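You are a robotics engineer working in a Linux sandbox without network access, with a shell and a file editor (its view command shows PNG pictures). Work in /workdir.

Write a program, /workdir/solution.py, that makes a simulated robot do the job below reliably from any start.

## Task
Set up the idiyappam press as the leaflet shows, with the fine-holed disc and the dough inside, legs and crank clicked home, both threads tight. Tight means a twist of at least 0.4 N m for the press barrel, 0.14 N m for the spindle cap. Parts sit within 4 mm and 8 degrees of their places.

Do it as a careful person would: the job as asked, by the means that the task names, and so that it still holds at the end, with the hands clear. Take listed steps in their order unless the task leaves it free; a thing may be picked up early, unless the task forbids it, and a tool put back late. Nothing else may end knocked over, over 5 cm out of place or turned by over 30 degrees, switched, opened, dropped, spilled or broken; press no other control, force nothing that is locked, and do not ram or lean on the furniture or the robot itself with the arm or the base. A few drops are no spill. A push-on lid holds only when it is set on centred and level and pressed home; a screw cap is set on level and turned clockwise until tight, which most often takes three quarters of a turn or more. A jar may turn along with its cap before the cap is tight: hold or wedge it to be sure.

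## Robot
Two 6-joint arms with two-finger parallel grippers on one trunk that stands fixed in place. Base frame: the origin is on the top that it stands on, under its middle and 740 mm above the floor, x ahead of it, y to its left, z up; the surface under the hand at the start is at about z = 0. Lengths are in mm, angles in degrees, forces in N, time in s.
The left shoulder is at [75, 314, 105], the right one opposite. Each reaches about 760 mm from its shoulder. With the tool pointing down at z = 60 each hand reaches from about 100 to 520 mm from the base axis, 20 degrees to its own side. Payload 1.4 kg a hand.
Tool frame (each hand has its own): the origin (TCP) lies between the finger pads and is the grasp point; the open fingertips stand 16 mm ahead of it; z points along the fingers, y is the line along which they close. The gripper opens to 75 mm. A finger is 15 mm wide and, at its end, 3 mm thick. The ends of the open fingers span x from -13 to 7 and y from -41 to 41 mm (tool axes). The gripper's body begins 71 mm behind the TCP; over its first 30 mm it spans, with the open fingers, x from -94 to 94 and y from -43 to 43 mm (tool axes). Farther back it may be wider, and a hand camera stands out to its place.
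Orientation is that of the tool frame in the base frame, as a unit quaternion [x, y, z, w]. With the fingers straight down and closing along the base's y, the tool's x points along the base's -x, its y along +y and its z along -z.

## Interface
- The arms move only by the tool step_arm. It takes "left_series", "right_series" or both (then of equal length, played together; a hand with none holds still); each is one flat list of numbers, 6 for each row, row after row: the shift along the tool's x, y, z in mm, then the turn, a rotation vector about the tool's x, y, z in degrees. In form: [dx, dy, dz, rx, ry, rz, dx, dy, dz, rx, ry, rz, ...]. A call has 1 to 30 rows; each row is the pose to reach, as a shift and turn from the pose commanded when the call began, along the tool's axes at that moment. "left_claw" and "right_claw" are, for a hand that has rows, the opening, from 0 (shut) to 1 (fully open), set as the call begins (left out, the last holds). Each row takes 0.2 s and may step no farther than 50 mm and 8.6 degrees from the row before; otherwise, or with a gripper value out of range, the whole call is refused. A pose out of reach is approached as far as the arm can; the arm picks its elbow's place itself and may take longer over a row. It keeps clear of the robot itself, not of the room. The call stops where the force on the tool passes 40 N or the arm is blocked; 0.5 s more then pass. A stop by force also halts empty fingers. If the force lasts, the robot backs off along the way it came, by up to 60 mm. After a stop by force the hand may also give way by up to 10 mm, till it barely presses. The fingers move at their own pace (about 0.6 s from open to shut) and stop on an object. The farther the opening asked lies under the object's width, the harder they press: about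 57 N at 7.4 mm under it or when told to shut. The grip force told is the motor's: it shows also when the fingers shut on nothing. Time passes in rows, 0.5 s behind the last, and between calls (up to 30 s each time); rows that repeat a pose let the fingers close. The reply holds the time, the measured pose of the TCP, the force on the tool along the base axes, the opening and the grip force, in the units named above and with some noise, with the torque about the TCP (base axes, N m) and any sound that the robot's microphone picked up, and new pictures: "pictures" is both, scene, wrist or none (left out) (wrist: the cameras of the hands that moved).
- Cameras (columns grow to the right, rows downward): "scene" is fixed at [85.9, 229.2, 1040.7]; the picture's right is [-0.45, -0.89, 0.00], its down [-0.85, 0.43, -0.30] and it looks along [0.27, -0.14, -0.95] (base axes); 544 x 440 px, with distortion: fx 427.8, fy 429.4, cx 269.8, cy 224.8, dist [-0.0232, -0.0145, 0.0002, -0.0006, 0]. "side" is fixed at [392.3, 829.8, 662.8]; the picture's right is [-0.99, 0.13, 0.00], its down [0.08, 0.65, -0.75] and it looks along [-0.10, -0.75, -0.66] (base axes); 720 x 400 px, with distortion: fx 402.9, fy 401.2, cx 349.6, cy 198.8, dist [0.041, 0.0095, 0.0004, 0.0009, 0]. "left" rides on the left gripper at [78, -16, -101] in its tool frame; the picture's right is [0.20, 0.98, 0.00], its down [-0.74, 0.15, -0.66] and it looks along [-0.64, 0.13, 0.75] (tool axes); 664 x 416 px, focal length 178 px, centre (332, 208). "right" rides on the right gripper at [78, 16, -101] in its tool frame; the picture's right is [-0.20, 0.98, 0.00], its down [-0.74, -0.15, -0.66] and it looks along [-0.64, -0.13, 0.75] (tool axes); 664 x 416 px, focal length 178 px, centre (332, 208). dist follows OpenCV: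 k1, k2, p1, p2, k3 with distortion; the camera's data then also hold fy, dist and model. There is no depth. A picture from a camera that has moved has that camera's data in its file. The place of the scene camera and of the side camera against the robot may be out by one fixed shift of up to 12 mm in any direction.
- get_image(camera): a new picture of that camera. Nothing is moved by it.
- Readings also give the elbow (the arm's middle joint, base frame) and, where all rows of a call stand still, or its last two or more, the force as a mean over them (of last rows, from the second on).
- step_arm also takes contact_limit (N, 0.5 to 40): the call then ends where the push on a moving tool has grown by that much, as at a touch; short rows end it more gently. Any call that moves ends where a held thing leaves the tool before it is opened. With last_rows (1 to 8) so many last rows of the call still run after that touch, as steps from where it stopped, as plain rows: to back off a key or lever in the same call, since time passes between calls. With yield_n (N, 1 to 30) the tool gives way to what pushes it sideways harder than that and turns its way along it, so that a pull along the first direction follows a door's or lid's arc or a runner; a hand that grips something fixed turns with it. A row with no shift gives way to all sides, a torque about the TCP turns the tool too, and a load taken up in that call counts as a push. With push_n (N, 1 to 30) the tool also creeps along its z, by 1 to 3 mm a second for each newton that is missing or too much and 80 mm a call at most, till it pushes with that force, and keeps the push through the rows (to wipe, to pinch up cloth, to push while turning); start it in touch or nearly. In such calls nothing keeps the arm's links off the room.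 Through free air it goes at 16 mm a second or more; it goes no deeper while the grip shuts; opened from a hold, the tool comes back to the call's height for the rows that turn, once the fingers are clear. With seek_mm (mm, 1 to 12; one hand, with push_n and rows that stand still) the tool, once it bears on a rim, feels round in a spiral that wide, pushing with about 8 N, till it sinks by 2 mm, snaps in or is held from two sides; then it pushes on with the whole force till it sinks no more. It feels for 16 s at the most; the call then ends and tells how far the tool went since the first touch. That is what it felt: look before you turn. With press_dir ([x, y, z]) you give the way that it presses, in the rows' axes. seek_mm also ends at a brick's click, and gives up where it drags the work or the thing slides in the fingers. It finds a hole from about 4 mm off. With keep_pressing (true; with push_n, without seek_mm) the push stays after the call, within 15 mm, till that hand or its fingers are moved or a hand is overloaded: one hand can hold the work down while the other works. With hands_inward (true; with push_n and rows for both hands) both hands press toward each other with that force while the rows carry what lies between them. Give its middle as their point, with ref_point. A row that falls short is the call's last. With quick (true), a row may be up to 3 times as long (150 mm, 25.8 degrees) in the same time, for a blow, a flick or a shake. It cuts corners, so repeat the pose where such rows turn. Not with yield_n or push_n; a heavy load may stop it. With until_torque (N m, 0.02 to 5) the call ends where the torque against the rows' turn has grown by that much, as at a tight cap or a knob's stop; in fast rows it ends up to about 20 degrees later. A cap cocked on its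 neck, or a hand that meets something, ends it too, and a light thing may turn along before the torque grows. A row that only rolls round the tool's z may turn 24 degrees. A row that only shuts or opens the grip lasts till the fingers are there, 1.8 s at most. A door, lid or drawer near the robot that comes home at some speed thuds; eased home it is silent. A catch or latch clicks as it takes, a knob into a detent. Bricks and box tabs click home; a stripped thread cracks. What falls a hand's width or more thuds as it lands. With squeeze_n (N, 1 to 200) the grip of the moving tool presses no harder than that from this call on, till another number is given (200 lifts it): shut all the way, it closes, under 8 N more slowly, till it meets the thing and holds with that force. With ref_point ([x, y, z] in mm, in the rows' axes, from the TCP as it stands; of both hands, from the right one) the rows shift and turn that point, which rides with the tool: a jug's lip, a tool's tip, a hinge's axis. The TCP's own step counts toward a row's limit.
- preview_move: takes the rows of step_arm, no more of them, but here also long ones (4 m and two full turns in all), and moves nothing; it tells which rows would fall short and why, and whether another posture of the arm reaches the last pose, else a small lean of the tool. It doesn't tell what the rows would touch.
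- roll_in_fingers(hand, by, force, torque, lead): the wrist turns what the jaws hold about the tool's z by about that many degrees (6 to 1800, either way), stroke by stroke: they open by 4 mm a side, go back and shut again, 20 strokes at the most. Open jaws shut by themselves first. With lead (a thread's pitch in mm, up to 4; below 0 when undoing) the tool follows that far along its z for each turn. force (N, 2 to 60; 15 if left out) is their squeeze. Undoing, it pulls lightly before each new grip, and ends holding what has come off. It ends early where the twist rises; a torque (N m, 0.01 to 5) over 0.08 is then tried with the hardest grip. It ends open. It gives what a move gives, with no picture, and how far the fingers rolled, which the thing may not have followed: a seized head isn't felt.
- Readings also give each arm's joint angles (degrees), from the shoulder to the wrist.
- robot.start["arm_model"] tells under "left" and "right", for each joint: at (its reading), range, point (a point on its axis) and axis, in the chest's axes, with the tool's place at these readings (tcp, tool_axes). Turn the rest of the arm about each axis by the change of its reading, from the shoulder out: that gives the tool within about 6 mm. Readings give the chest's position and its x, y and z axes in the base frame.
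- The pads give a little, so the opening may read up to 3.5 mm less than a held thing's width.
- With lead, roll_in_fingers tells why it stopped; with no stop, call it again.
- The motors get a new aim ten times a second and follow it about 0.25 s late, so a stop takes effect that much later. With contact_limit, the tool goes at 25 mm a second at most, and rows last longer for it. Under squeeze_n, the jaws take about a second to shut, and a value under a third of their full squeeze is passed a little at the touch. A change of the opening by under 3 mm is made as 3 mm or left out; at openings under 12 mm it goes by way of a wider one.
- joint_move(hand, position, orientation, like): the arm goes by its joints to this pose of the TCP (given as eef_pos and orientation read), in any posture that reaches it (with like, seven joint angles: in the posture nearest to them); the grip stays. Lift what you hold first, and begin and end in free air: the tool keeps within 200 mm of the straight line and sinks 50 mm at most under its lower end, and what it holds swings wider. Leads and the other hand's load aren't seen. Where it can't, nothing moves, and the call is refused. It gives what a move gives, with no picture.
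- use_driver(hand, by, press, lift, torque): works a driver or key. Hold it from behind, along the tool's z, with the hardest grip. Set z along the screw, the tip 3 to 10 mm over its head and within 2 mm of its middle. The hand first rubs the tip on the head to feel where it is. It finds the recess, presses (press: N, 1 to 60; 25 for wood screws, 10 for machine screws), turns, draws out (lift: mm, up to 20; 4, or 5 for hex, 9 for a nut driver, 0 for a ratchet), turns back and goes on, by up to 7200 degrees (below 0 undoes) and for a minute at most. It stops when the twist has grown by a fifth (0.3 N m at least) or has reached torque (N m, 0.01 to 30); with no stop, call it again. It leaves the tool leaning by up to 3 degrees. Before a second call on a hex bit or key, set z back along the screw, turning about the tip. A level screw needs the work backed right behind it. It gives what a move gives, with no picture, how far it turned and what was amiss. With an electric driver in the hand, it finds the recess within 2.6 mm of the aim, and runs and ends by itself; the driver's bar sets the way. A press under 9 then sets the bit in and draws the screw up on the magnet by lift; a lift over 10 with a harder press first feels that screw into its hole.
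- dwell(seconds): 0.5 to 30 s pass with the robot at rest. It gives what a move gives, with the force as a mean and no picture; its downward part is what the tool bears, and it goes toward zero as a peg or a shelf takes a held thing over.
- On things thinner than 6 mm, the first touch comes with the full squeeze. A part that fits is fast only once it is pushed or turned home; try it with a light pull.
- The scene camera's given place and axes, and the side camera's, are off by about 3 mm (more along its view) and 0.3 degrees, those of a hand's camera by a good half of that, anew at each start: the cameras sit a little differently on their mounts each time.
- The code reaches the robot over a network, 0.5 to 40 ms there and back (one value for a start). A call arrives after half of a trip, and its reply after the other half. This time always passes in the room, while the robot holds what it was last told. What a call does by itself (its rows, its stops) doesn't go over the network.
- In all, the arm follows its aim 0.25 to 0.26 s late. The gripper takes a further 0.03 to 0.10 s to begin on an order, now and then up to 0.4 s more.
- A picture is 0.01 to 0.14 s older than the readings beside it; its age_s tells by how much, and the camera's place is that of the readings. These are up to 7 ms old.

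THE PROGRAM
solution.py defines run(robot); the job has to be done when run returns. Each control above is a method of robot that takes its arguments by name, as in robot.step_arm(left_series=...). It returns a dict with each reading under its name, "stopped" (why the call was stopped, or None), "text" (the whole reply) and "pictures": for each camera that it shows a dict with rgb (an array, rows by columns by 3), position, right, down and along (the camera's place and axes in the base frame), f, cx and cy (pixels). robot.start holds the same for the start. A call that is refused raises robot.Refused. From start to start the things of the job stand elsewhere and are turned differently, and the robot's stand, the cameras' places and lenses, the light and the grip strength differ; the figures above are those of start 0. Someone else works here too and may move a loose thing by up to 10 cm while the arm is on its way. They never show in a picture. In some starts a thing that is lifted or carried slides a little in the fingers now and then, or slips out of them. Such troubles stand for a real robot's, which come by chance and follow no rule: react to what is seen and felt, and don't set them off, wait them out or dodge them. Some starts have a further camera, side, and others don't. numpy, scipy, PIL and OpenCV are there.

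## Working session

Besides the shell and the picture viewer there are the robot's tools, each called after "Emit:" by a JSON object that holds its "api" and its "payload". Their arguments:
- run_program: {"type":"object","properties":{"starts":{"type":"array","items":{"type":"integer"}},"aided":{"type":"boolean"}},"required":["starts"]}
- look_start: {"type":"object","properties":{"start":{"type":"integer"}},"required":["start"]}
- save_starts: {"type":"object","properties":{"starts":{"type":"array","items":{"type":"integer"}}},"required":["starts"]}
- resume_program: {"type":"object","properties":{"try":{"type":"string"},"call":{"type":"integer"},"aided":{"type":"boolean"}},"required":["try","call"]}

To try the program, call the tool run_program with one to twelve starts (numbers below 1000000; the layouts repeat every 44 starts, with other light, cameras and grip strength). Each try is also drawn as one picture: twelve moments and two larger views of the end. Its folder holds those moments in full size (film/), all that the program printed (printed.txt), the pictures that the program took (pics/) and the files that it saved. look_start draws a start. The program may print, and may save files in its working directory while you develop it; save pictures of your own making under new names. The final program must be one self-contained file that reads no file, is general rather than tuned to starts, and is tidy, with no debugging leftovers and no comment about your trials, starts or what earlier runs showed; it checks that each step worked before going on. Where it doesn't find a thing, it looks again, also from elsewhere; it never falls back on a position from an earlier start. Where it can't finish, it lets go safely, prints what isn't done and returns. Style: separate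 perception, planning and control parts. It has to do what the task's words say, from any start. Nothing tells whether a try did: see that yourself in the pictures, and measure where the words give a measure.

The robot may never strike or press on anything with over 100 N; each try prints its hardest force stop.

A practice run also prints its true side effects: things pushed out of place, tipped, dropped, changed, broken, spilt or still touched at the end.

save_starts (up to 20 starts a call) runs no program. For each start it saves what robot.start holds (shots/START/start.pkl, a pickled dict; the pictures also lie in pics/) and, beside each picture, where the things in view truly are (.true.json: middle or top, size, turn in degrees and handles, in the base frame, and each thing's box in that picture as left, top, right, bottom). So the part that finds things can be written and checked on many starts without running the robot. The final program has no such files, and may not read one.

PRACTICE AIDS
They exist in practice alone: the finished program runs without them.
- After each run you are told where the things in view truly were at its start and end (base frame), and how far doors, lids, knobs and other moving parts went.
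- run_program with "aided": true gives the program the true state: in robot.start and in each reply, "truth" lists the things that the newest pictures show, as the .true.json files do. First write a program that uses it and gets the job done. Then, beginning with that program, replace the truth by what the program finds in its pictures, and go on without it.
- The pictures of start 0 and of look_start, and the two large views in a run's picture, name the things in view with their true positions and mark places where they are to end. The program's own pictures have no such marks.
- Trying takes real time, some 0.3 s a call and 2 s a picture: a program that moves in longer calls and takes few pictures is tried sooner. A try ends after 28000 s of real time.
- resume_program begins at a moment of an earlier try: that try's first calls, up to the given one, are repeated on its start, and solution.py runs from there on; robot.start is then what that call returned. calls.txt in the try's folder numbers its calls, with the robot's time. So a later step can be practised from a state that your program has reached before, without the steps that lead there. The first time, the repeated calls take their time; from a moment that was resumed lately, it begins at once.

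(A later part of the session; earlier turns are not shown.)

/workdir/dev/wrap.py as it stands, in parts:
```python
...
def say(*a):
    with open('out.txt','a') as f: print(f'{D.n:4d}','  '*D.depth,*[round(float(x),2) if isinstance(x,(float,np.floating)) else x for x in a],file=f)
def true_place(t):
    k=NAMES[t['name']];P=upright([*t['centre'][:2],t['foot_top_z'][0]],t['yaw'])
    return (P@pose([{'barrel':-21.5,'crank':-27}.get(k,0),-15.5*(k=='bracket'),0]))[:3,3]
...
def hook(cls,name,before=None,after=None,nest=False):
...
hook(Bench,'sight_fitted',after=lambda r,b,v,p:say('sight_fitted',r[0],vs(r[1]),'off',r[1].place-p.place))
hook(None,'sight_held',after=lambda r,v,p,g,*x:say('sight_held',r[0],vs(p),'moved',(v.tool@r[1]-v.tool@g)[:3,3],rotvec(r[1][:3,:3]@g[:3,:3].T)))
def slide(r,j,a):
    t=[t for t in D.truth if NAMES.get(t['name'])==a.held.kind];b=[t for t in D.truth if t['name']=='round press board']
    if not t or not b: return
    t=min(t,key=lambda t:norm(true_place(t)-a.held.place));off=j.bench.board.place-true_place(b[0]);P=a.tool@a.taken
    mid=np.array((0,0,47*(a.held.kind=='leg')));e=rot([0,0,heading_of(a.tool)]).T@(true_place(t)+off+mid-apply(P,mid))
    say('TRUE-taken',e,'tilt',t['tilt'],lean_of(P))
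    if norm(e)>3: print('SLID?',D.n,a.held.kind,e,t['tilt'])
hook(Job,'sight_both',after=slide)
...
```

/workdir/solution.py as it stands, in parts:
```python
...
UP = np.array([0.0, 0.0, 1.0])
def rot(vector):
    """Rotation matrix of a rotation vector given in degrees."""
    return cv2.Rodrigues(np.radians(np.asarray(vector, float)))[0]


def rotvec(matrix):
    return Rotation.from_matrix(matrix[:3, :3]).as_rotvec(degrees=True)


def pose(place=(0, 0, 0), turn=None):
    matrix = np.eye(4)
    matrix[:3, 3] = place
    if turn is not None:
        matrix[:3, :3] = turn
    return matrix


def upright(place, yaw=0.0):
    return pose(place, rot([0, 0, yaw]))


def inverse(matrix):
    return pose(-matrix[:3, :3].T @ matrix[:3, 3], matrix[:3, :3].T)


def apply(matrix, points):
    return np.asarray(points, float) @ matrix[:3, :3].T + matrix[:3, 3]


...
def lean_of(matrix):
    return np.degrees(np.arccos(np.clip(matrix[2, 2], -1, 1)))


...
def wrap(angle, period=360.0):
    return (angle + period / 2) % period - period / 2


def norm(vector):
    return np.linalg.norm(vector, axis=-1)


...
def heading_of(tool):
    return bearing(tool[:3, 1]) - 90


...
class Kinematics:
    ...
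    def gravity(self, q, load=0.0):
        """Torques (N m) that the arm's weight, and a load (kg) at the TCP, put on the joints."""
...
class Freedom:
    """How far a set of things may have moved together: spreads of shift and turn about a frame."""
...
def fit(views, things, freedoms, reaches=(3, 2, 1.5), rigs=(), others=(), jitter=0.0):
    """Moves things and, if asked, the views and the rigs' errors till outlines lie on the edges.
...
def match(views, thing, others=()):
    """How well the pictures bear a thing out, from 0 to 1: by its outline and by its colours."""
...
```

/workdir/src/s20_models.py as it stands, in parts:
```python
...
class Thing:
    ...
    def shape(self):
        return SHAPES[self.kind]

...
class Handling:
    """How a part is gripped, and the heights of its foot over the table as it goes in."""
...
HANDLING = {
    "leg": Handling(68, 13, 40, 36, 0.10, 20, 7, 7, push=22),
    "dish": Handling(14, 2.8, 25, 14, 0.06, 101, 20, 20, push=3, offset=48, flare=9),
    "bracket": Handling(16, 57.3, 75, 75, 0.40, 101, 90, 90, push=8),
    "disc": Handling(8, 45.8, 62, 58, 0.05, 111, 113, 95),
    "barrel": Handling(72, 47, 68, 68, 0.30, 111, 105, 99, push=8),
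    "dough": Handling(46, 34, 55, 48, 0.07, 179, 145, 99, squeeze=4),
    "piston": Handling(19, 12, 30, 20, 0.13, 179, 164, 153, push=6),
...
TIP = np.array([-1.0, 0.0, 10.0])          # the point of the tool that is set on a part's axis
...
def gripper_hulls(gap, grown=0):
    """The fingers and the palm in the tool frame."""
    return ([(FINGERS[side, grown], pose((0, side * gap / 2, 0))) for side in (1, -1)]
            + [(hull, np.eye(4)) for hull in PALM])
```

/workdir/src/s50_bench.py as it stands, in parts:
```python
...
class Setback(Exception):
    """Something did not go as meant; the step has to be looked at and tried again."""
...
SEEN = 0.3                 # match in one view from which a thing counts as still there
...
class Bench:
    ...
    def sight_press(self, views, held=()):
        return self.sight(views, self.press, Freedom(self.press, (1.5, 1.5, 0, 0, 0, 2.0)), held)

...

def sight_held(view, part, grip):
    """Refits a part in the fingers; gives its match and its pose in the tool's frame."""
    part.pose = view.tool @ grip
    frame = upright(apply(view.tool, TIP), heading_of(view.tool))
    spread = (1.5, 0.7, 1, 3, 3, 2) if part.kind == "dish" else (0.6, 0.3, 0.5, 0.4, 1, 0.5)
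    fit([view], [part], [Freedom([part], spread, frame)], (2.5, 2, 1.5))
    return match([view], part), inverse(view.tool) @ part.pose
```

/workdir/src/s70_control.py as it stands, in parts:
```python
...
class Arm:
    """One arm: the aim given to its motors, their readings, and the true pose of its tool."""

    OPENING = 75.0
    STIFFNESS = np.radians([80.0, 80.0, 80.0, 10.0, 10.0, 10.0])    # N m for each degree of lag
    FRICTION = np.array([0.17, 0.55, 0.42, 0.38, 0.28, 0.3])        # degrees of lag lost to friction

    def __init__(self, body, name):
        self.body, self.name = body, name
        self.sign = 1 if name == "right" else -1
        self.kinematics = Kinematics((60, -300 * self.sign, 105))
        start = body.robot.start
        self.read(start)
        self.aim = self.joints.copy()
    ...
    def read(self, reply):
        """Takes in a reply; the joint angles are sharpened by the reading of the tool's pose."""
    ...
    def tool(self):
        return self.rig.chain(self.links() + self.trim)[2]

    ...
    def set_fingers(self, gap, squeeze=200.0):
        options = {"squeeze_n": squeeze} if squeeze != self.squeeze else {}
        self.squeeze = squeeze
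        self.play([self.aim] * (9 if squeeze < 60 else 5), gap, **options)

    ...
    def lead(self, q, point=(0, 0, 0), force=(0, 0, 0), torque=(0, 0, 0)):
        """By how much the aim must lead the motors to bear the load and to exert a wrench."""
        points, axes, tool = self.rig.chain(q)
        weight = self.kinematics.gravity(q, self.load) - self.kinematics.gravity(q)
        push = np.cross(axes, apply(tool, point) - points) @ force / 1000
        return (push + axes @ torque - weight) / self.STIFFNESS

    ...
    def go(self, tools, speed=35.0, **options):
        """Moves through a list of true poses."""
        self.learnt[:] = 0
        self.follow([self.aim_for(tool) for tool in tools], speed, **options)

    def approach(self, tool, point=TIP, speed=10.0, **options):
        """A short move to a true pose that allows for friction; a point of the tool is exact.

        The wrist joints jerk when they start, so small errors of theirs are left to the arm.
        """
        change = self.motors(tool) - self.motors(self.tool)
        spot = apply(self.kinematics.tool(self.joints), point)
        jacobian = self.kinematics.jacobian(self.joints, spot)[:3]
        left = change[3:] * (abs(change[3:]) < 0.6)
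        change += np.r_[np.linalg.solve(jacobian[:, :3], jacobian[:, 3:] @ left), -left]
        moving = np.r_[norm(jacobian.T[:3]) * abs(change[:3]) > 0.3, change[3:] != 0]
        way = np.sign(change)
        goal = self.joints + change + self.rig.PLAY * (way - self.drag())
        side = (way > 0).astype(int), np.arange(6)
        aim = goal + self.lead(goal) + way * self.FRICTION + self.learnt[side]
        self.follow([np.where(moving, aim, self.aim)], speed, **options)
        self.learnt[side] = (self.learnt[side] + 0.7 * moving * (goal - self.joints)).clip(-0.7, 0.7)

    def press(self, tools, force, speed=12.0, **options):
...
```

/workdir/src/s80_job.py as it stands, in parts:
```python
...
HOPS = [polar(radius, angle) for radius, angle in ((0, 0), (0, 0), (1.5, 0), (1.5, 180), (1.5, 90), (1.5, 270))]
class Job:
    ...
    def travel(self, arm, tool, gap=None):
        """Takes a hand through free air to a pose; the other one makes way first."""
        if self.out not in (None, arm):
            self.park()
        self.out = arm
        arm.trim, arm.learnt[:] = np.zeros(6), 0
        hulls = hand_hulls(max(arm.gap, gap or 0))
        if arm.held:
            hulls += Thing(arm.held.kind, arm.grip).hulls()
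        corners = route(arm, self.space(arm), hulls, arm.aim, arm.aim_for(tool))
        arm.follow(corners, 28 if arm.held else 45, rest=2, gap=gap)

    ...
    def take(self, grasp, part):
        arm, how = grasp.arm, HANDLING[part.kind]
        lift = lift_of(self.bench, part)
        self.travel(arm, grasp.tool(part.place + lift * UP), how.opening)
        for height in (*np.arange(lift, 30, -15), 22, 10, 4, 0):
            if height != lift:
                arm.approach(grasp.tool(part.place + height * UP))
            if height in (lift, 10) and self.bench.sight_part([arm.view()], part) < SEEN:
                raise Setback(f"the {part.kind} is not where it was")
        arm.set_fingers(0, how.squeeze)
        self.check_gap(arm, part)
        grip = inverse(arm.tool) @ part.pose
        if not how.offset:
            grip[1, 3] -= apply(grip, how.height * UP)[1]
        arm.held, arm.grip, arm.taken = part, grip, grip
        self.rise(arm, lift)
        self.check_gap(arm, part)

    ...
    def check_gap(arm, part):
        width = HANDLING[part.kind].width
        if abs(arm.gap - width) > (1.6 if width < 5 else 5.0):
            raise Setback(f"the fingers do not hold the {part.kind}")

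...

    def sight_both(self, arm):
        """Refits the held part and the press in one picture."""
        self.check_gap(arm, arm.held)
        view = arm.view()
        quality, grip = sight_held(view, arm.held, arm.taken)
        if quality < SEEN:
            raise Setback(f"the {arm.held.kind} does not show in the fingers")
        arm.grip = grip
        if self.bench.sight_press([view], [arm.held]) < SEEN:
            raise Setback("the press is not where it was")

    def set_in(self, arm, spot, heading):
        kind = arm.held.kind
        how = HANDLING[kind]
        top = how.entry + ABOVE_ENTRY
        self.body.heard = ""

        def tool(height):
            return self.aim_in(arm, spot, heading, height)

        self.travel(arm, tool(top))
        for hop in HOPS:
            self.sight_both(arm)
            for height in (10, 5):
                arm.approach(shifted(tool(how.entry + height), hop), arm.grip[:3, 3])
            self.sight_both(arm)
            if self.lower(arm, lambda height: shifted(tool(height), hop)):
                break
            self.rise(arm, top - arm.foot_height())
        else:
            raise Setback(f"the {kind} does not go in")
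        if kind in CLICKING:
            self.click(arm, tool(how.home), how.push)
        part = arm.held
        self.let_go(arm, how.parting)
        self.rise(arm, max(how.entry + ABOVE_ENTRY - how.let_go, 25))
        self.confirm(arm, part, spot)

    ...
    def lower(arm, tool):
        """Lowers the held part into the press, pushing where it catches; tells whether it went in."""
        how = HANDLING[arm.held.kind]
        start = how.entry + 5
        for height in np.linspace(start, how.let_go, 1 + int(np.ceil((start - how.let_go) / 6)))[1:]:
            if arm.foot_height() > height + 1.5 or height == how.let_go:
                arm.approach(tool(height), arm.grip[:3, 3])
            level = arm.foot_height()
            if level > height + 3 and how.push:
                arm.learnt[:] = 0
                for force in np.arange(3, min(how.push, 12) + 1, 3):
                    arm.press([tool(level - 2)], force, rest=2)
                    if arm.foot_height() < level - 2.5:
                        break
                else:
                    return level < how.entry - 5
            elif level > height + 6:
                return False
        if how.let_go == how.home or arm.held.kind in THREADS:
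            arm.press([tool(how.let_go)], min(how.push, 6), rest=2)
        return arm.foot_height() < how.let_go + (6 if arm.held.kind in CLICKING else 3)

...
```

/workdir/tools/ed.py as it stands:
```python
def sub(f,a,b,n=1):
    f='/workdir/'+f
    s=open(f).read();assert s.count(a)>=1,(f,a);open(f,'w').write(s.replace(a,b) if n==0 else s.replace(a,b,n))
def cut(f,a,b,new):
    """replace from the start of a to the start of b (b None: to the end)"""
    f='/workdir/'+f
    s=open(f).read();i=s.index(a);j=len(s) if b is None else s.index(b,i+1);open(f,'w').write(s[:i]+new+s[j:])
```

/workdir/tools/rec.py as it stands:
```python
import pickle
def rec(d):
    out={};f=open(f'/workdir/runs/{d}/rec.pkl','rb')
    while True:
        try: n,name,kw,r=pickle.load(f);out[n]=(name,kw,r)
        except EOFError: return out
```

View /workdir/tmp/a.png

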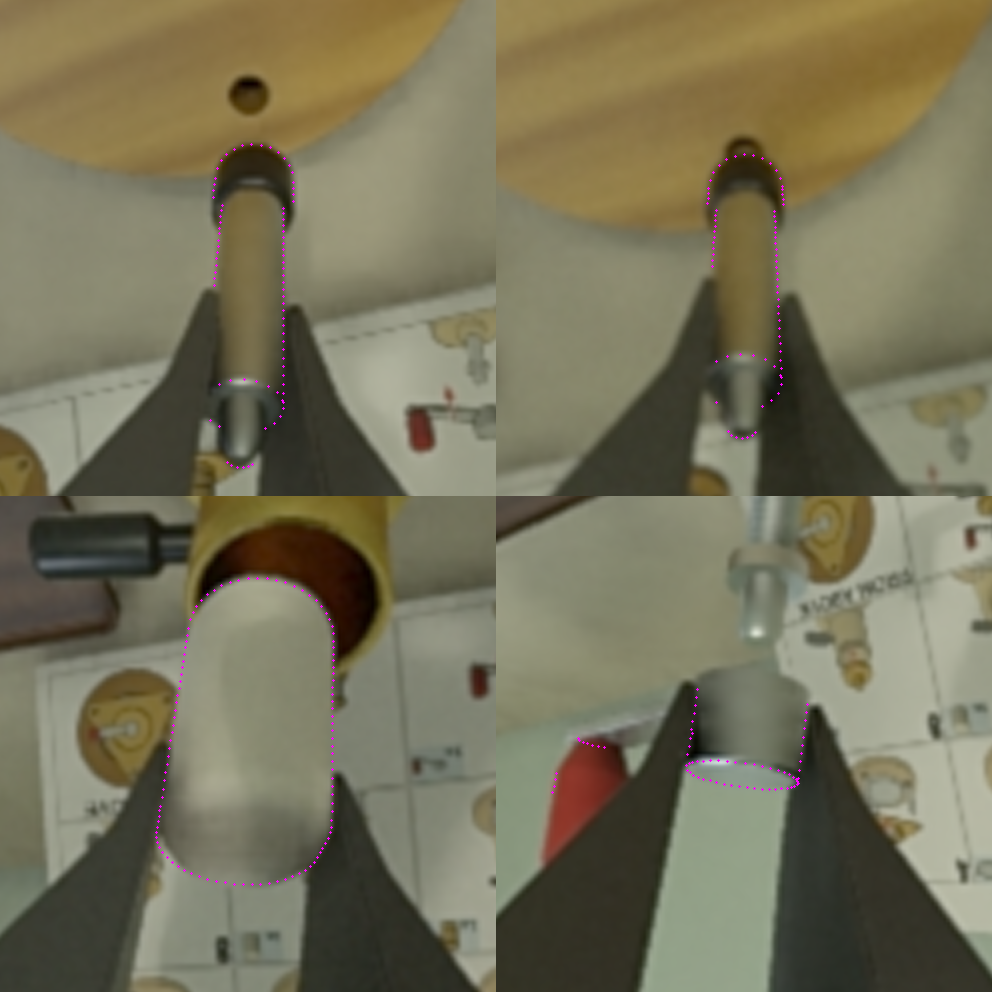

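```bash
cd /workdir && export OMP_NUM_THREADS=1 && python - <<'EOF'
import sys;sys.path.insert(0,'tools')
from ed import *
cut('src/s50_bench.py','def sight_held(',None,'''def sight_held(view, kind, grip):
    """Fits a part in the fingers as it was taken, and as it may have slid or swung since.

    Gives for either the match and the part's pose in the tool's frame.
    """
    part = Thing("squeezed dough" if kind == "dough" else kind, grip)
    frame = upright(apply(view.tool, TIP), heading_of(view.tool))
    by_wall = np.array([0.8, 0.4, 0.5, 2.6, 1.5, 1.0]) * bool(HANDLING[kind].offset)

    def refit(sink, swing, spread, reach):
        part.pose = frame @ pose(-sink * UP, rot([0, swing, 0])) @ inverse(frame) @ view.tool @ grip
        fit([view], [part], [Freedom([part], spread + by_wall, frame)], (reach, 2, 1.5))
        return match([view], part), inverse(view.tool) @ part.pose

    slid = [refit(sink, swing, (1.2, 0.3, 1.5, 0.4, 2, 2.5), 4)
            for sink in (1, 4, 7, 11) for swing in (0, -5, 5, -11, 11)]
    return refit(0, 0, (0.6, 0.3, 0.5, 0.4, 1, 0.5), 2.5), max(slid, key=lambda entry: entry[0])
''')
f='src/s20_models.py'
sub(f,'Handling(8, 45.8, 62','Handling(6.5, 45.6, 62')
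sub(f,'Handling(46, 34, 55','Handling(46, 31.5, 55')
sub(f,'Handling(14, 2.8, 25','Handling(14, 2.0, 25')
f='src/s70_control.py'
sub(f,'FRICTION = np.array([0.17, 0.55, 0.42, 0.38, 0.28, 0.3])        # degrees of lag lost to friction','''FRICTION = np.array([0.24, 0.31, 0.43, 0.34, 0.3, 0.25])        # degrees of lag lost to friction
    LOADED = np.array([0.0, 0.05, 0.0, 0.0, 0.0, 0.0])              # and more for each N m borne''')
sub(f,'        self.learnt[:] = 0\n','')
sub(f,'''        aim = goal + self.lead(goal) + way * self.FRICTION + self.learnt[side]
''','''        friction = self.FRICTION + self.LOADED * abs(self.kinematics.gravity(goal, self.load))
        aim = goal + self.lead(goal) + way * friction + self.learnt[side]
''')
sub(f,'''        self.learnt[side] = (self.learnt[side] + 0.7 * moving * (goal - self.joints)).clip(-0.7, 0.7)
''','''        if abs(goal - self.joints)[moving].max(initial=0) < 1.0:
            self.learnt[side] = (self.learnt[side] + 0.3 * moving * (goal - self.joints)).clip(-0.5, 0.5)

    def settle(self, tool, point=TIP, within=1.5):
        """Approaches a pose, and again as long as a point of the tool misses it."""
        for _ in range(4):
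            self.approach(tool, point)
            if norm(apply(self.tool, point) - apply(tool, point)) < within:
                return
''')
f='src/s80_job.py'
sub(f,'arm.trim, arm.learnt[:] = np.zeros(6), 0','arm.trim = np.zeros(6)')
sub(f,'                arm.learnt[:] = 0\n','')
sub(f,'''(*np.arange(lift, 30, -15), 22, 10, 4, 0):''','''(*np.arange(lift, 30, -15), 22, 10, 5):''')
sub(f,'''        arm.set_fingers(0, how.squeeze)
        self.check_gap(arm, part)
''','''        arm.settle(grasp.tool(part.place))
        arm.set_fingers(0, how.squeeze)
        self.check_gap(arm, part)
        if not part.shape.period:
            part.pose = upright(part.place, heading_of(arm.tool))
''')
sub(f,'> (1.6 if width < 5 else 5.0):\n            raise Setback(f"the fingers','> min(5.0, 0.8 * width):\n            raise Setback(f"the fingers')
cut(f,'    def sight_both(','    def set_in','''    def sight_both(self, arm, doubt):
        """Refits the held part and the press in one picture; a slide is believed if it shows clearly."""
        self.check_gap(arm, arm.held)
        view = arm.view()
        masks, view.own_hulls = view.own_hulls, gripper_hulls(arm.gap + 2)
        steady, slid = sight_held(view, arm.held.kind, arm.taken)
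        view.own_hulls = masks
        quality, arm.grip = slid if slid[0] > steady[0] + (0.02 if doubt else 0.07) else steady
        arm.held.pose = view.tool @ arm.grip
        if quality < 0.25:
            raise Setback(f"the {arm.held.kind} does not show in the fingers")
        if self.bench.sight_press([view], [arm.held]) < SEEN:
            raise Setback("the press is not where it was")

''')
sub(f,'''        for hop in HOPS:
            self.sight_both(arm)''','''        for attempt, hop in enumerate(HOPS):
            self.sight_both(arm, attempt % 2)''')
sub(f,'            self.sight_both(arm)\n','            self.sight_both(arm, attempt % 2)\n')
w='dev/wrap.py'
cut(w,"hook(None,'sight_held'","def slide(","hook(None,'sight_held',after=lambda r,v,k,g:say('sight_held',*[x for q,h in r for x in (q,(v.tool@h-v.tool@g)[:3,3],rotvec(v.tool@h@inverse(v.tool@g)))]))\n")
sub(w,"def slide(r,j,a):","def slide(r,j,a,*x):")
sub(w,"    say('TRUE-taken',e,'tilt',t['tilt'],lean_of(P))","    G=a.tool@a.grip;say('TRUE-taken',e,'tilt',t['tilt'],lean_of(P),'TRUE-grip',rot([0,0,heading_of(a.tool)]).T@(true_place(t)+off+mid-apply(G,mid)),lean_of(G))")
sub(w,"if norm(e)>3: print","if norm(e)>(4.5 if a.held.kind=='dish' else 3.3): print")
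EOF
python tools/build.py dev/wrap.py; python -c "
import ast;ast.parse(open('solution.py').read())"
```

```text
(no output)
```

Emit:
{"api": "run_program", "payload": {"starts": [10,11,12,13,14,15,16,17], "aided": true}}

```text
start 10: the program ran to its end; ended at 1022 s after 645 calls; force stops 0; side effects: none; picture: runs/024_start10/film.png
truly, at the start (base frame, mm): round press board middle [323.0, -145.0, 10.0], turned -90.0 degrees; noodle dish middle [294.0, 252.0, 14.0], turned -92.0 degrees; three-cornered bracket middle [293.0, 99.0, 15.0], turned -92.0 degrees; fine-holed disc middle [244.0, -385.0, 16.0], turned -97.0 degrees; rice dough roll middle [344.0, -310.0, 31.0], turned -97.0 degrees; brass piston middle [329.0, -386.0, 16.0], turned -97.0 degrees; press leg middle [432.0, 267.0, 54.0], turned -92.0 degrees; press leg middle [430.0, 212.0, 54.0], turned -92.0 degrees; press leg middle [428.0, 157.0, 54.0], turned -92.0 degrees; press barrel middle [425.0, -344.0, 44.0], turned -97.0 degrees; spindle cap middle [411.0, -457.0, 39.0], turned -97.0 degrees; press crank middle [316.0, -493.0, 23.0], turned -97.0 degrees; dark tray middle [330.0, 165.0, 10.0], turned -92.0 degrees; star-holed disc middle [254.0, -306.0, 16.0], turned -97.0 degrees; dark tray middle [331.0, -417.0, 7.0], turned -97.0 degrees; press leaflet middle [603.0, -166.0, 133.0], turned -91.0 degrees
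truly, at the end (base frame, mm): round press board middle [321.0, -145.0, 10.0], turned -94.0 degrees; noodle dish middle [325.0, -147.0, 30.0], turned -107.0 degrees; three-cornered bracket middle [337.0, -147.0, 101.0], turned -95.0 degrees; fine-holed disc middle [321.0, -145.0, 97.0], turned -47.0 degrees; rice dough roll middle [322.0, -146.0, 126.0], turned -67.0 degrees; brass piston middle [322.0, -145.0, 165.0], turned -49.0 degrees; press leg middle [287.0, -197.0, 54.0], turned -154.0 degrees; press leg middle [294.0, -90.0, 54.0], turned -141.0 degrees; press leg middle [383.0, -149.0, 54.0], turned -143.0 degrees; press barrel middle [319.0, -166.0, 139.0], turned -98.0 degrees; spindle cap middle [322.0, -145.0, 204.0], turned -44.0 degrees; press crank middle [320.0, -173.0, 246.0], turned -94.0 degrees; slotted disc middle [234.0, -465.0, 16.0], turned -97.0 degrees; dark tray middle [331.0, -417.0, 7.0], turned -97.0 degrees; star-holed disc middle [254.0, -306.0, 16.0], turned -97.0 degrees
SLID? 140 dish [ 3.9  1.7 -5.2] 2
SLID? 143 dish [ 4.8  1.9 -4.8] 2

start 11: the program ran to its end; ended at 1008 s after 651 calls; force stops 0; side effects: none; picture: runs/024_start11/film.png
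truly, at the start (base frame, mm): round press board middle [308.0, 152.0, 10.0], turned -95.0 degrees; noodle dish middle [317.0, 532.0, 14.0], turned -99.0 degrees; three-cornered bracket middle [297.0, 381.0, 15.0], turned -99.0 degrees; fine-holed disc middle [276.0, -89.0, 16.0], turned -91.0 degrees; rice dough roll middle [367.0, -2.0, 31.0], turned -91.0 degrees; brass piston middle [361.0, -80.0, 16.0], turned -91.0 degrees; press leg middle [456.0, 530.0, 54.0], turned -99.0 degrees; press leg middle [447.0, 475.0, 54.0], turned -99.0 degrees; press leg middle [438.0, 421.0, 54.0], turned -99.0 degrees; press barrel middle [452.0, -27.0, 44.0], turned -91.0 degrees; spindle cap middle [450.0, -141.0, 39.0], turned -91.0 degrees; press crank middle [359.0, -187.0, 23.0], turned -91.0 degrees; slotted disc middle [274.0, -169.0, 16.0], turned -91.0 degrees; dark tray middle [365.0, -110.0, 7.0], turned -91.0 degrees; dark tray middle [342.0, 442.0, 10.0], turned -99.0 degrees; star-holed disc middle [277.0, -9.0, 16.0], turned -91.0 degrees
truly, at the end (base frame, mm): round press board middle [306.0, 150.0, 10.0], turned -98.0 degrees; noodle dish middle [306.0, 150.0, 30.0], turned -136.0 degrees; three-cornered bracket middle [321.0, 148.0, 101.0], turned -98.0 degrees; fine-holed disc middle [305.0, 150.0, 97.0], turned -64.0 degrees; rice dough roll middle [307.0, 151.0, 126.0], turned -107.0 degrees; brass piston middle [306.0, 149.0, 165.0], turned -70.0 degrees; press leg middle [268.0, 101.0, 54.0], turned -177.0 degrees; press leg middle [282.0, 207.0, 54.0], turned -136.0 degrees; press leg middle [367.0, 142.0, 54.0], turned -132.0 degrees; press barrel middle [301.0, 129.0, 139.0], turned -102.0 degrees; spindle cap middle [305.0, 150.0, 204.0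], turned -89.0 degrees; press crank middle [302.0, 123.0, 246.0], turned -97.0 degrees; dark tray middle [342.0, 442.0, 10.0], turned -99.0 degrees; slotted disc middle [274.0, -169.0, 16.0], turned -91.0 degrees
SLID? 139 dish [ 0.  -0.5 -5.5] 5
SLID? 215 barrel [-4.6 -0.1 -1.2] 1
SLID? 218 barrel [-3.7 -0.2 -0.4] 1

start 12: the program ran to its end; ended at 1008 s after 640 calls; force stops 0; side effects: none; picture: runs/024_start12/film.png
truly, at the start (base frame, mm): round press board middle [319.0, -146.0, 10.0], turned -90.0 degrees; noodle dish middle [319.0, 211.0, 14.0], turned -92.0 degrees; three-cornered bracket middle [319.0, 58.0, 15.0], turned -92.0 degrees; fine-holed disc middle [240.0, -385.0, 16.0], turned -93.0 degrees; rice dough roll middle [334.0, -301.0, 31.0], turned -93.0 degrees; brass piston middle [325.0, -379.0, 16.0], turned -93.0 degrees; press leg middle [457.0, 226.0, 54.0], turned -92.0 degrees; press leg middle [456.0, 171.0, 54.0], turned -92.0 degrees; press leg middle [454.0, 116.0, 54.0], turned -92.0 degrees; press barrel middle [418.0, -330.0, 44.0], turned -93.0 degrees; spindle cap middle [412.0, -443.0, 39.0], turned -93.0 degrees; press crank middle [320.0, -486.0, 23.0], turned -93.0 degrees; dark tray middle [328.0, -409.0, 7.0], turned -93.0 degrees; star-holed disc middle [244.0, -305.0, 16.0], turned -93.0 degrees; dark tray middle [356.0, 124.0, 10.0], turned -92.0 degrees; press leaflet middle [616.0, -152.0, 133.0], turned -91.0 degrees
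truly, at the end (base frame, mm): round press board middle [319.0, -148.0, 10.0], turned -92.0 degrees; noodle dish middle [318.0, -148.0, 30.0], turned -67.0 degrees; three-cornered bracket middle [335.0, -149.0, 101.0], turned -92.0 degrees; fine-holed disc middle [320.0, -148.0, 97.0], turned -41.0 degrees; rice dough roll middle [319.0, -149.0, 126.0], turned -63.0 degrees; brass piston middle [319.0, -148.0, 165.0], turned -46.0 degrees; press leg middle [286.0, -201.0, 54.0], turned -148.0 degrees; press leg middle [290.0, -93.0, 54.0], turned -135.0 degrees; press leg middle [381.0, -150.0, 54.0], turned -138.0 degrees; press barrel middle [317.0, -169.0, 139.0], turned -95.0 degrees; spindle cap middle [319.0, -148.0, 204.0], turned -41.0 degrees; press crank middle [318.0, -175.0, 246.0], turned -92.0 degrees; slotted disc middle [236.0, -465.0, 16.0], turned -93.0 degrees; dark tray middle [328.0, -409.0, 7.0], turned -93.0 degrees; star-holed disc middle [244.0, -305.0, 16.0], turned -93.0 degrees
SLID? 176 bracket [ 0.1  0.8 -3.2] 1

start 13: the program ran to its end; ended at 1025 s after 642 calls; force stops 0; side effects: none; picture: runs/024_start13/film.png
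truly, at the start (base frame, mm): round press board middle [309.0, -125.0, 10.0], turned -88.0 degrees; noodle dish middle [314.0, 216.0, 14.0], turned -90.0 degrees; three-cornered bracket middle [320.0, 63.0, 15.0], turned -90.0 degrees; fine-holed disc middle [235.0, -384.0, 16.0], turned -89.0 degrees; rice dough roll middle [323.0, -294.0, 31.0], turned -89.0 degrees; brass piston middle [320.0, -372.0, 16.0], turned -89.0 degrees; press leg middle [452.0, 236.0, 54.0], turned -90.0 degrees; press leg middle [452.0, 181.0, 54.0], turned -90.0 degrees; press leg middle [452.0, 126.0, 54.0], turned -90.0 degrees; press barrel middle [408.0, -316.0, 44.0], turned -89.0 degrees; spindle cap middle [411.0, -430.0, 39.0], turned -89.0 degrees; press crank middle [322.0, -479.0, 23.0], turned -89.0 degrees; dark tray middle [325.0, -402.0, 7.0], turned -89.0 degrees; star-holed disc middle [233.0, -304.0, 16.0], turned -89.0 degrees; dark tray middle [354.0, 131.0, 10.0], turned -90.0 degrees; slotted disc middle [237.0, -464.0, 16.0], turned -89.0 degrees
truly, at the end (base frame, mm): round press board middle [310.0, -128.0, 10.0], turned -90.0 degrees; noodle dish middle [309.0, -128.0, 30.0], turned -63.0 degrees; three-cornered bracket middle [326.0, -128.0, 101.0], turned -90.0 degrees; fine-holed disc middle [310.0, -127.0, 97.0], turned -31.0 degrees; rice dough roll middle [311.0, -129.0, 126.0], turned -56.0 degrees; brass piston middle [311.0, -128.0, 165.0], turned -39.0 degrees; press leg middle [372.0, -128.0, 54.0], turned -136.0 degrees; press leg middle [279.0, -182.0, 54.0], turned -140.0 degrees; press leg middle [279.0, -74.0, 54.0], turned -128.0 degrees; press barrel middle [309.0, -149.0, 139.0], turned -93.0 degrees; spindle cap middle [310.0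, -128.0, 204.0], turned -35.0 degrees; press crank middle [331.0, -146.0, 246.0], turned -41.0 degrees; slotted disc middle [237.0, -464.0, 16.0], turned -89.0 degrees; dark tray middle [325.0, -402.0, 7.0], turned -89.0 degrees; star-holed disc middle [233.0, -304.0, 16.0], turned -89.0 degrees
SLID? 619 crank [ 3.7  0.3 -1.5] 3
SLID? 622 crank [ 3.8  0.8 -0.1] 2

start 14: the program ran to its end; ended at 1021 s after 643 calls; force stops 0; side effects: none; picture: runs/024_start14/film.png
truly, at the start (base frame, mm): round press board middle [332.0, 94.0, 10.0], turned -102.0 degrees; noodle dish middle [321.0, 458.0, 14.0], turned -90.0 degrees; three-cornered bracket middle [326.0, 305.0, 15.0], turned -90.0 degrees; fine-holed disc middle [230.0, -181.0, 16.0], turned -96.0 degrees; rice dough roll middle [329.0, -103.0, 31.0], turned -96.0 degrees; brass piston middle [316.0, -180.0, 16.0], turned -96.0 degrees; press leg middle [459.0, 478.0, 54.0], turned -90.0 degrees; press leg middle [459.0, 423.0, 54.0], turned -90.0 degrees; press leg middle [459.0, 368.0, 54.0], turned -90.0 degrees; press barrel middle [411.0, -136.0, 44.0], turned -96.0 degrees; spindle cap middle [399.0, -249.0, 39.0], turned -96.0 degrees; press crank middle [305.0, -287.0, 23.0], turned -96.0 degrees; dark tray middle [318.0, -210.0, 7.0], turned -96.0 degrees; slotted disc middle [222.0, -261.0, 16.0], turned -96.0 degrees; dark tray middle [361.0, 373.0, 10.0], turned -90.0 degrees; star-holed disc middle [238.0, -102.0, 16.0], turned -96.0 degrees
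truly, at the end (base frame, mm): round press board middle [331.0, 94.0, 10.0], turned -107.0 degrees; noodle dish middle [331.0, 95.0, 30.0], turned -159.0 degrees; three-cornered bracket middle [345.0, 89.0, 101.0], turned -108.0 degrees; fine-holed disc middle [330.0, 94.0, 97.0], turned -68.0 degrees; rice dough roll middle [332.0, 93.0, 126.0], turned -77.0 degrees; brass piston middle [331.0, 94.0, 165.0], turned -56.0 degrees; press leg middle [390.0, 75.0, 54.0], turned -137.0 degrees; press leg middle [317.0, 154.0, 54.0], turned -142.0 degrees; press leg middle [285.0, 51.0, 54.0], turned -152.0 degrees; press barrel middle [323.0, 74.0, 139.0], turned -112.0 degrees; spindle cap middle [331.0, 94.0, 204.0], turned -50.0 degrees; press crank middle [322.0, 68.0, 246.0], turned -108.0 degrees; slotted disc middle [222.0, -261.0, 16.0], turned -96.0 degrees; dark tray middle [361.0, 373.0, 10.0], turned -90.0 degrees

start 15: the program ran to its end; ended at 1043 s after 654 calls; force stops 0; side effects: press crank is still touched; picture: runs/024_start15/film.png
truly, at the start (base frame, mm): round press board middle [305.0, 164.0, 10.0], turned -84.0 degrees; noodle dish middle [280.0, 542.0, 14.0], turned -78.0 degrees; three-cornered bracket middle [318.0, 394.0, 15.0], turned -78.0 degrees; fine-holed disc middle [249.0, -81.0, 16.0], turned -97.0 degrees; rice dough roll middle [350.0, -5.0, 31.0], turned -97.0 degrees; brass piston middle [335.0, -81.0, 16.0], turned -97.0 degrees; press leg middle [410.0, 592.0, 54.0], turned -78.0 degrees; press leg middle [422.0, 538.0, 54.0], turned -78.0 degrees; press leg middle [434.0, 484.0, 54.0], turned -78.0 degrees; press barrel middle [431.0, -40.0, 44.0], turned -97.0 degrees; spindle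 cap middle [417.0, -152.0, 39.0], turned -97.0 degrees; press crank middle [321.0, -188.0, 23.0], turned -97.0 degrees; dark tray middle [337.0, 468.0, 10.0], turned -78.0 degrees; dark tray middle [336.0, -112.0, 7.0], turned -97.0 degrees; slotted disc middle [239.0, -160.0, 16.0], turned -97.0 degrees; press leaflet middle [615.0, 170.0, 133.0], turned -90.0 degrees
truly, at the end (base frame, mm): round press board middle [306.0, 166.0, 10.0], turned -88.0 degrees; noodle dish middle [306.0, 169.0, 29.0], turned -139.0 degrees; three-cornered bracket middle [321.0, 167.0, 101.0], turned -88.0 degrees; fine-holed disc middle [305.0, 167.0, 97.0], turned -66.0 degrees; rice dough roll middle [308.0, 167.0, 126.0], turned -94.0 degrees; brass piston middle [306.0, 167.0, 165.0], turned -71.0 degrees; press leg middle [368.0, 169.0, 54.0], turned -130.0 degrees; press leg middle [277.0, 111.0, 54.0], turned -157.0 degrees; press leg middle [273.0, 219.0, 54.0], turned -131.0 degrees; press barrel middle [306.0, 145.0, 139.0], turned -89.0 degrees; spindle cap middle [306.0, 167.0, 204.0], turned -89.0 degrees; press crank middle [307.0, 140.0, 247.0], turned -87.0 degrees; star-holed disc middle [260.0, -1.0, 16.0], turned -97.0 degrees; press leaflet middle [615.0, 170.0, 133.0], turned -90.0 degrees; dark tray middle [336.0, -112.0, 7.0], turned -97.0 degrees; dark tray middle [337.0, 468.0, 10.0], turned -78.0 degrees
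SLID? 145 dish [ 3.6  1.8 -6.7] 6
208 the barrel is not where it was
SLID? 406 dough [-3.2 -0.6 -1. ] 3
622 the crank is not where it was
CHANGED 627 crank [ 325.8 -163.     4. ] -> [372.0, -189.0, 23.0] 0 [4.0, 42.0]
654 the crank does not click home
654 still holding
FAILED 654 Setback('still holding')

start 16: the program ran to its end; ended at 1062 s after 662 calls; force stops 0; side effects: none; picture: runs/024_start16/film.png
truly, at the start (base frame, mm): round press board middle [311.0, -115.0, 10.0], turned -97.0 degrees; noodle dish middle [285.0, 264.0, 14.0], turned -97.0 degrees; three-cornered bracket middle [272.0, 112.0, 15.0], turned -97.0 degrees; fine-holed disc middle [259.0, -377.0, 16.0], turned -94.0 degrees; rice dough roll middle [354.0, -294.0, 31.0], turned -94.0 degrees; brass piston middle [345.0, -372.0, 16.0], turned -94.0 degrees; press leg middle [424.0, 267.0, 54.0], turned -97.0 degrees; press leg middle [417.0, 213.0, 54.0], turned -97.0 degrees; press leg middle [411.0, 158.0, 54.0], turned -97.0 degrees; press barrel middle [438.0, -324.0, 44.0], turned -94.0 degrees; spindle cap middle [431.0, -437.0, 39.0], turned -94.0 degrees; press crank middle [338.0, -479.0, 23.0], turned -94.0 degrees; dark tray middle [348.0, -402.0, 7.0], turned -94.0 degrees; star-holed disc middle [264.0, -297.0, 16.0], turned -94.0 degrees; dark tray middle [314.0, 175.0, 10.0], turned -97.0 degrees; slotted disc middle [254.0, -456.0, 16.0], turned -94.0 degrees
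truly, at the end (base frame, mm): round press board middle [312.0, -117.0, 10.0], turned -99.0 degrees; noodle dish middle [312.0, -116.0, 30.0], turned 164.0 degrees; three-cornered bracket middle [327.0, -120.0, 101.0], turned -99.0 degrees; fine-holed disc middle [312.0, -117.0, 97.0], turned -40.0 degrees; rice dough roll middle [311.0, -117.0, 126.0], turned -62.0 degrees; brass piston middle [312.0, -117.0, 165.0], turned -60.0 degrees; press leg middle [273.0, -166.0, 54.0], turned -160.0 degrees; press leg middle [289.0, -59.0, 54.0], turned -143.0 degrees; press leg middle [373.0, -126.0, 54.0], turned -131.0 degrees; press barrel middle [307.0, -138.0, 139.0], turned -103.0 degrees; spindle cap middle [311.0, -117.0, 204.0], turned -38.0 degrees; press crank middle [339.0, -117.0, 246.0], turned 1.0 degrees; slotted disc middle [254.0, -456.0, 16.0], turned -94.0 degrees; dark tray middle [348.0, -402.0, 7.0], turned -94.0 degrees; star-holed disc middle [264.0, -297.0, 16.0], turned -94.0 degrees
420 stopped in row 6 (right hand): the held thing left the tool; the comma
628 the crank is not where it was
CHANGED 632 crank [ 341.2 -451.2    4. ] -> [378.0, -452.0, 23.0] 0 [4.0, 42.0]

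start 17: the program ran to its end; ended at 1038 s after 659 calls; force stops 0; side effects: none; picture: runs/024_start17/film.png
truly, at the start (base frame, mm): round press board middle [337.0, 162.0, 10.0], turned -84.0 degrees; noodle dish middle [292.0, 509.0, 14.0], turned -85.0 degrees; three-cornered bracket middle [310.0, 357.0, 15.0], turned -85.0 degrees; fine-holed disc middle [245.0, -99.0, 16.0], turned -89.0 degrees; rice dough roll middle [334.0, -11.0, 31.0], turned -89.0 degrees; brass piston middle [330.0, -89.0, 16.0], turned -89.0 degrees; press leg middle [428.0, 540.0, 54.0], turned -85.0 degrees; press leg middle [433.0, 485.0, 54.0], turned -85.0 degrees; press leg middle [437.0, 431.0, 54.0], turned -85.0 degrees; press barrel middle [420.0, -34.0, 44.0], turned -89.0 degrees; spindle cap middle [421.0, -148.0, 39.0], turned -89.0 degrees; press crank middle [331.0, -196.0, 23.0], turned -89.0 degrees; slotted disc middle [246.0, -179.0, 16.0], turned -89.0 degrees; dark tray middle [335.0, -118.0, 7.0], turned -89.0 degrees; dark tray middle [339.0, 428.0, 10.0], turned -85.0 degrees; star-holed disc middle [245.0, -19.0, 16.0], turned -89.0 degrees
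truly, at the end (base frame, mm): round press board middle [335.0, 160.0, 10.0], turned -86.0 degrees; noodle dish middle [333.0, 163.0, 30.0], turned -139.0 degrees; three-cornered bracket middle [350.0, 161.0, 101.0], turned -86.0 degrees; fine-holed disc middle [334.0, 159.0, 97.0], turned -52.0 degrees; rice dough roll middle [333.0, 160.0, 126.0], turned -67.0 degrees; brass piston middle [334.0, 160.0, 165.0], turned -61.0 degrees; press leg middle [397.0, 165.0, 54.0], turned -127.0 degrees; press leg middle [308.0, 104.0, 54.0], turned -154.0 degrees; press leg middle [300.0, 211.0, 54.0], turned -127.0 degrees; press barrel middle [335.0, 138.0, 139.0], turned -90.0 degrees; spindle cap middle [334.0, 160.0, 204.0], turned -80.0 degrees; press crank middle [337.0, 132.0, 246.0], turned -85.0 degrees; dark tray middle [339.0, 428.0, 10.0], turned -85.0 degrees; slotted disc middle [246.0, -179.0, 16.0], turned -89.0 degrees
84 stopped in row 5 (left hand): the held thing left the tool; the comman
SLID? 157 dish [  0.7   2.9 -11.4] 10
```

```bash
cd /workdir; echo S15; awk '($1>=143 && $1<=150)||($1>=206 && $1<=216) || ($1>=621&&$1<=654)' runs/024_start15/out.txt | grep -v -e sight_press -e Trace| cut -c1-200
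```

```text
S15
 143  approach z 111.0 miss [-0.   1.5 -1.4] [ 0.1  0.2 -0.2] F [-3.8  0.7 -2.1] gap 1.8
 144  approach z 106.0 miss [ 1.1 -0.   1. ] [ 0.  -0.3  0.2] F [ 3.4 -0.2  0.7] gap 1.8
 145  sight_held 0.4 [ 1.3 -0.1 -0.6] [ 1.2 -1.9  0.4] 0.54 [-0.6 -0.5 -7.9] [-0.5  9.3  1.4]
 145  TRUE-taken [ 3.6  1.8 -6.7] tilt 6 5.53 TRUE-grip [4.2 2.3 1.2] 14.83
 146  approach z 100.27 miss [-0.7  0.   1.6] [ 0.1 -0.1 -0.2] F [ 4.1 -0.5  2.2] gap 1.8
 147  approach z 94.53 miss [-0.7  0.2  0.3] [ 0.1  0.1 -0.1] F [ 1.9 -0.9  0.9] gap 1.8
 148  approach z 88.8 miss [-0.2 -0.1  0.7] [ 0.  -0.1 -0.2] F [ 2.8 -0.2  1.1] gap 1.8
 149  approach z 83.07 miss [ 1.2  0.4 -1.5] [0.1 0.2 0.3] F [-1.  -1.1  0.3] gap 1.8
 150  approach z 77.33 miss [-0.2 -0.5 -0.2] [0.2 0.1 0.2] F [ 3.8 -0.1  2.7] gap 1.8
 206  sight_fitted 0.77 disc@[299.2 166.8  93.4] err[-5.8  1.8 -1.6] yaw-0.0 tilt 0.2/0 off [ 0.3  0.2 -1.6]
 206  === STEP 6 set in the barrel clock 317.9 cpu 62.56
 207  travel left [427.9 -15.9 121. ] -56 16 gap 67.9
 208  sight_part 0.3 barrel@[429.  -16.3   3.9] err[-4.6  2.3 -0.1] yaw-0.3 tilt 0.0/0 trim [ 1.5  1.   0.4  2.1  1.  -0.1]
 208  !!! SETBACK the barrel is not where it was
 209  fingers 67.9 -> 67.9
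 211  travel left [120.3 530.4 221.8] 77 17 gap 67.9
 212  UNSEEN disc
 212  UNSEEN disc
 213  travel left [429.  -16.3 120.9] -56 16 gap 67.9
 214  sight_part 0.66 barrel@[428.6 -16.4   4.1] err[-5.   2.3  0.1] yaw0.4 tilt 0.0/0 trim [-0.7 -1.2  3.3  3.2 -3.6 -0.7]
 215  approach z 98.09 miss [ 0.5 -0.2  3. ] [-0.2 -0.5  0.2] F [ 6.1 -6.6  4.3] gap 67.9
 216  approach z 86.09 miss [-0.3  1.1 -3. ] [0.3 0.1 0.2] F [ 5.2 -5.3  2.5] gap 67.9
 621  travel left [ 318.8 -158.8   62. ] -61 28 gap 42.0
 622  sight_part 0.1 crank@[ 319.7 -159.6    4. ] err[-35.6   8.1   0. ] yaw-43.7 tilt 0.0/0 trim [ 0.2  0.2 -0.7  0.3 -1.3 -2.9]
 622  !!! SETBACK the crank is not where it was
 623  fingers 42.0 -> 42.0
 626  travel left [120.3 530.4 221.8] 77 17 gap 42.0
 627  CHANGED crank [ 319.7 -159.6    4. ] -> [372.0, -189.0, 23.0] -52.0 0 [4.0, 42.0]
 627  UNSEEN disc
 627  UNSEEN disc
 629  travel left [ 349.3 -164.4   62. ] -13 31 gap 42.0
 630  sight_part 0.58 crank@[ 348.6 -165.1    4.1] err[-6.8  2.6  0.1] yaw-0.1 tilt 0.0/0 trim [-0.1  0.8  0.4 -1.8 -1.   0.9]
 631  approach z 39.11 miss [-2.7  1.2 -5.7] [0.8 0.6 0. ] F [ 4.7 -6.9  0.2] gap 42.0
 632  approach z 27.11 miss [ 0.4 -0.7  2. ] [-0.6 -0.1  0.3] F [ 2.9 -6.4  0.7] gap 42.0
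 633  sight_part 0.52 crank@[ 349.1 -165.2    4.2] err[-6.2  2.5  0.2] yaw1.1 tilt 0.0/0 trim [ 0.2  1.9 -0.2 -3.2  0.4  1.8]
 634  approach z 22.16 miss [ 2.   1.2 -0.5] [-0.1  0.2  0.5] F [ 0.8 -2.4  1.9] gap 42.0
 635  approach z 17.16 miss [-0.2  0.9 -1.7] [0.  0.1 0.4] F [ 4.  -7.7  0.8] gap 42.0
 636  approach z 17.16 miss [-0.9 -1.   0.4] [-0.3 -0.2  0.2] F [ 1.6 -2.6 -1. ] gap 42.0
 637  fingers 0 -> 20.6
 639  travel left [299.5 169.9 268.2] -49 31 gap 20.6
 640  sight_held 0.52 [0.1 0.4 0.5] [ 1.1  0.6 -0.6] 0.54 [ 0.9 -0.4  0.1] [-2.9 -2.6 -1. ]
 640  TRUE-taken [-0.1  0.2 -1. ] tilt 1 0.6 TRUE-grip [ 0.1 -0.1 -1.5] 1.79
 641  approach z 249.0 miss [0.7 3.3 1.8] [-0.1 -0.4  0.6] F [ 1.2 -1.8  2.2] gap 20.6
 642  approach z 244.0 miss [-0.6  0.2  1.6] [-0.2 -0.1 -0.1] F [ 3.5 -0.6  5.1] gap 20.6
 643  sight_held 0.54 [0.2 0.3 0.5] [ 0.6  0.2 -0.6] 0.56 [ 0.7 -0.1  0.4] [-2.7 -2.3 -0.9]
 643  TRUE-taken [-1.5 -0.   0. ] tilt 1 1.39 TRUE-grip [-1.4 -0.3 -0.5] 0.8
 644  approach z 238.33 miss [-0.1  0.6  0.4] [-0.1 -0.1 -0.3] F [ 2.5 -0.1  2.7] gap 20.6
 645  approach z 232.67 miss [ 1.1 -0.   1.8] [-0.1 -0.5 -0.3] F [ 1.2 -0.2  1.5] gap 20.6
 646  approach z 227.0 miss [ 0.7 -0.1  1.7] [ 0.1 -0.5 -0.4] F [1.7 0.2 2.3] gap 20.6
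 647  press 6 hd -48.61 lag -0.07 miss [ 0.3  1.1 -0.1] z 226.89 F [-0.2 -1.2  3.9] M 0.06 gap 20.6
 648  press 10 hd -48.61 lag -0.07 miss [ 0.1  1.1 -0.9] z 226.12 F [-1.2 -0.2  6.8] M 0.01 gap 20.6
 649  press 13 hd -48.61 lag -0.07 miss [-0.8  1.4 -1.5] z 225.5 F [-1.2 -0.3 11. ] M 0.0 gap 20.6
 650  press 16 hd -48.61 lag -0.01 miss [-1.7  1.8 -2.3] z 224.71 F [-2.  -0.5 12.4] M -0.01 gap 20.6
 651  press 19 hd -48.61 lag -0.11 miss [-2.3  1.3 -3.4] z 223.55 F [ 0.5  0.3 15.5] M 0.01 gap 20.6
 652  press 22 hd -48.61 lag -0.18 miss [-1.8  1.2 -5.7] z 221.3 F [ 0.4 -0.7 16.9] M -0.01 gap 20.6
 653  press 25 hd -48.61 lag -0.16 miss [-2.6  1.7 -7.8] z 219.18 F [ 0.  -0.7 18.4] M 0.03 gap 20.6
 654  press 28 hd -48.61 lag -0.2 miss [-3.1  1.5 -8.4] z 218.61 F [ 0.5 -1.7 20.9] M -0.01 gap 20.6
 654  !!! SETBACK the crank does not click home
 654  !!! SETBACK still holding
```

```bash
cd /workdir && echo S16; awk '($1>=418 && $1<=428)' runs/024_start16/out.txt | cut -c1-180; echo S17; awk '($1>=82 && $1<=91)||($1>=155&&$1<=163)' runs/024_start17/out.txt | grep -v sight_press| cut -c1-180; python - <<'EOF'
import sys;sys.path.insert(0,'tools')
from rec import rec
for d,n in (('024_start16',420),('024_start17',84)):
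    R=rec(d)
    for k in (n-1,n):
        name,kw,r=R[k];h='left' if 'left_series' in kw else 'right';print(k,len(kw[h+'_series'])//6,r['clock'],r[h+'_eef_pos'],r[h+'_finger_gap'],r.get('heard'))
EOF
```

```text
S16
 418  approach z 23.25 miss [0.1 0.3 0.8] [ 0.3 -0.   0.1] F [-0.3 -0.2  2.2] gap 29.5
 419  fingers 0 -> 12.1
 420  > ['stopped in row 6 (right hand): the held thing left the tool; the commanded pose is now the measured one']
 420  !!! SETBACK stopped in row 6 (right hand): the held thing left the tool; the commanded pose is now the measured one
 421  fingers 30 -> 30.0
 424  travel right [ 122.3 -539.4  228.8] -82 21 gap 30.0
 426  travel right [ 345.6 -365.1   68.3] -13 16 gap 30.0
 427  sight_part 0.78 piston@[ 342.3 -364.     4.2] err[1.3 7.  0.2] yaw0.0 tilt 0.0/0 trim [-1.4  1.5 -0.9 -0.9 -0.9 -1. ]
 428  approach z 45.23 miss [-0.8  0.4  0.5] [ 0.2 -0.2 -0.1] F [-0.6 -2.   2.3] gap 30.0
S17
  82  approach z 74.87 miss [ 0.8 -0.3 -0.3] [ 0.  -0.4 -0.4] F [ 4.   1.9 -0.4] gap 39.9
  83  fingers 0 -> 13.0
  84  > ['stopped in row 5 (left hand): the held thing left the tool; the commanded pose is now the measured one']
  84  !!! SETBACK stopped in row 5 (left hand): the held thing left the tool; the commanded pose is now the measured one
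  85  fingers 30 -> 30.0
  88  travel left [103.6 546.8 226. ] 78 21 gap 30.0
  89  UNSEEN disc
  90  travel left [424.7 487.1 119.9] 27 7 gap 40.0
  91  sight_part 0.53 leg@[425.2 486.7   6.8] err[-7.8  1.7 -0.2] yaw-0.0 tilt 0.0/0 trim [ 1.6 -0.5 -0.5  0.2  0.1  0.1]
 155  approach z 111.0 miss [-1.1  0.9 -0.6] [ 0.1 -0.1 -0.1] F [3.  0.2 2.1] gap 2.5
 156  approach z 106.0 miss [-0.8 -0.6 -0.7] [-0.   0.  -0.1] F [3.3 0.9 1.6] gap 2.5
 157  sight_held 0.43 [0.  0.2 0.4] [ 1.  -0.7  0.2] 0.57 [ 3.2  0.3 -2.7] [-2.4  1.3  2.5]
 157  TRUE-taken [  0.7   2.9 -11.4] tilt 10 10.42 TRUE-grip [-2.6  2.7 -8.8] 9.0
 158  approach z 100.27 miss [-1.1  1.5  0.4] [ 0.2 -0.   0. ] F [-3.1 -0.1 -3.1] gap 2.5
 159  approach z 94.53 miss [0.3 0.5 0.8] [ 0.1 -0.2  0.4] F [ 2.8 -0.7  1.9] gap 2.5
 160  approach z 88.8 miss [-0.4  0.8  0.6] [ 0.1 -0.1  0.4] F [1.8 0.5 0.5] gap 2.5
 161  approach z 83.07 miss [-0.3  0.5  0.2] [ 0.1 -0.1  0.4] F [-0.8  0.2  0.3] gap 2.5
 162  approach z 77.33 miss [-0.5  0.7 -0.7] [ 0.1 -0.   0.3] F [-0.1  0.2 -0.1] gap 2.5
 163  approach z 71.6 miss [ 0.3  0.1 -0.8] [ 0.  -0.   0.4] F [0.1 0.7 1.8] gap 2.5
419 5 671.5 [339.9, -372.4, 33.6] 12.1 None
420 6 673.2 [340.5, -373.4, 74.2] 0.0 None
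83 5 161.4 [432.3, 485.9, 86.1] 13.0 None
84 5 163.4 [431.9, 486.1, 135.4] 0.0 None
```

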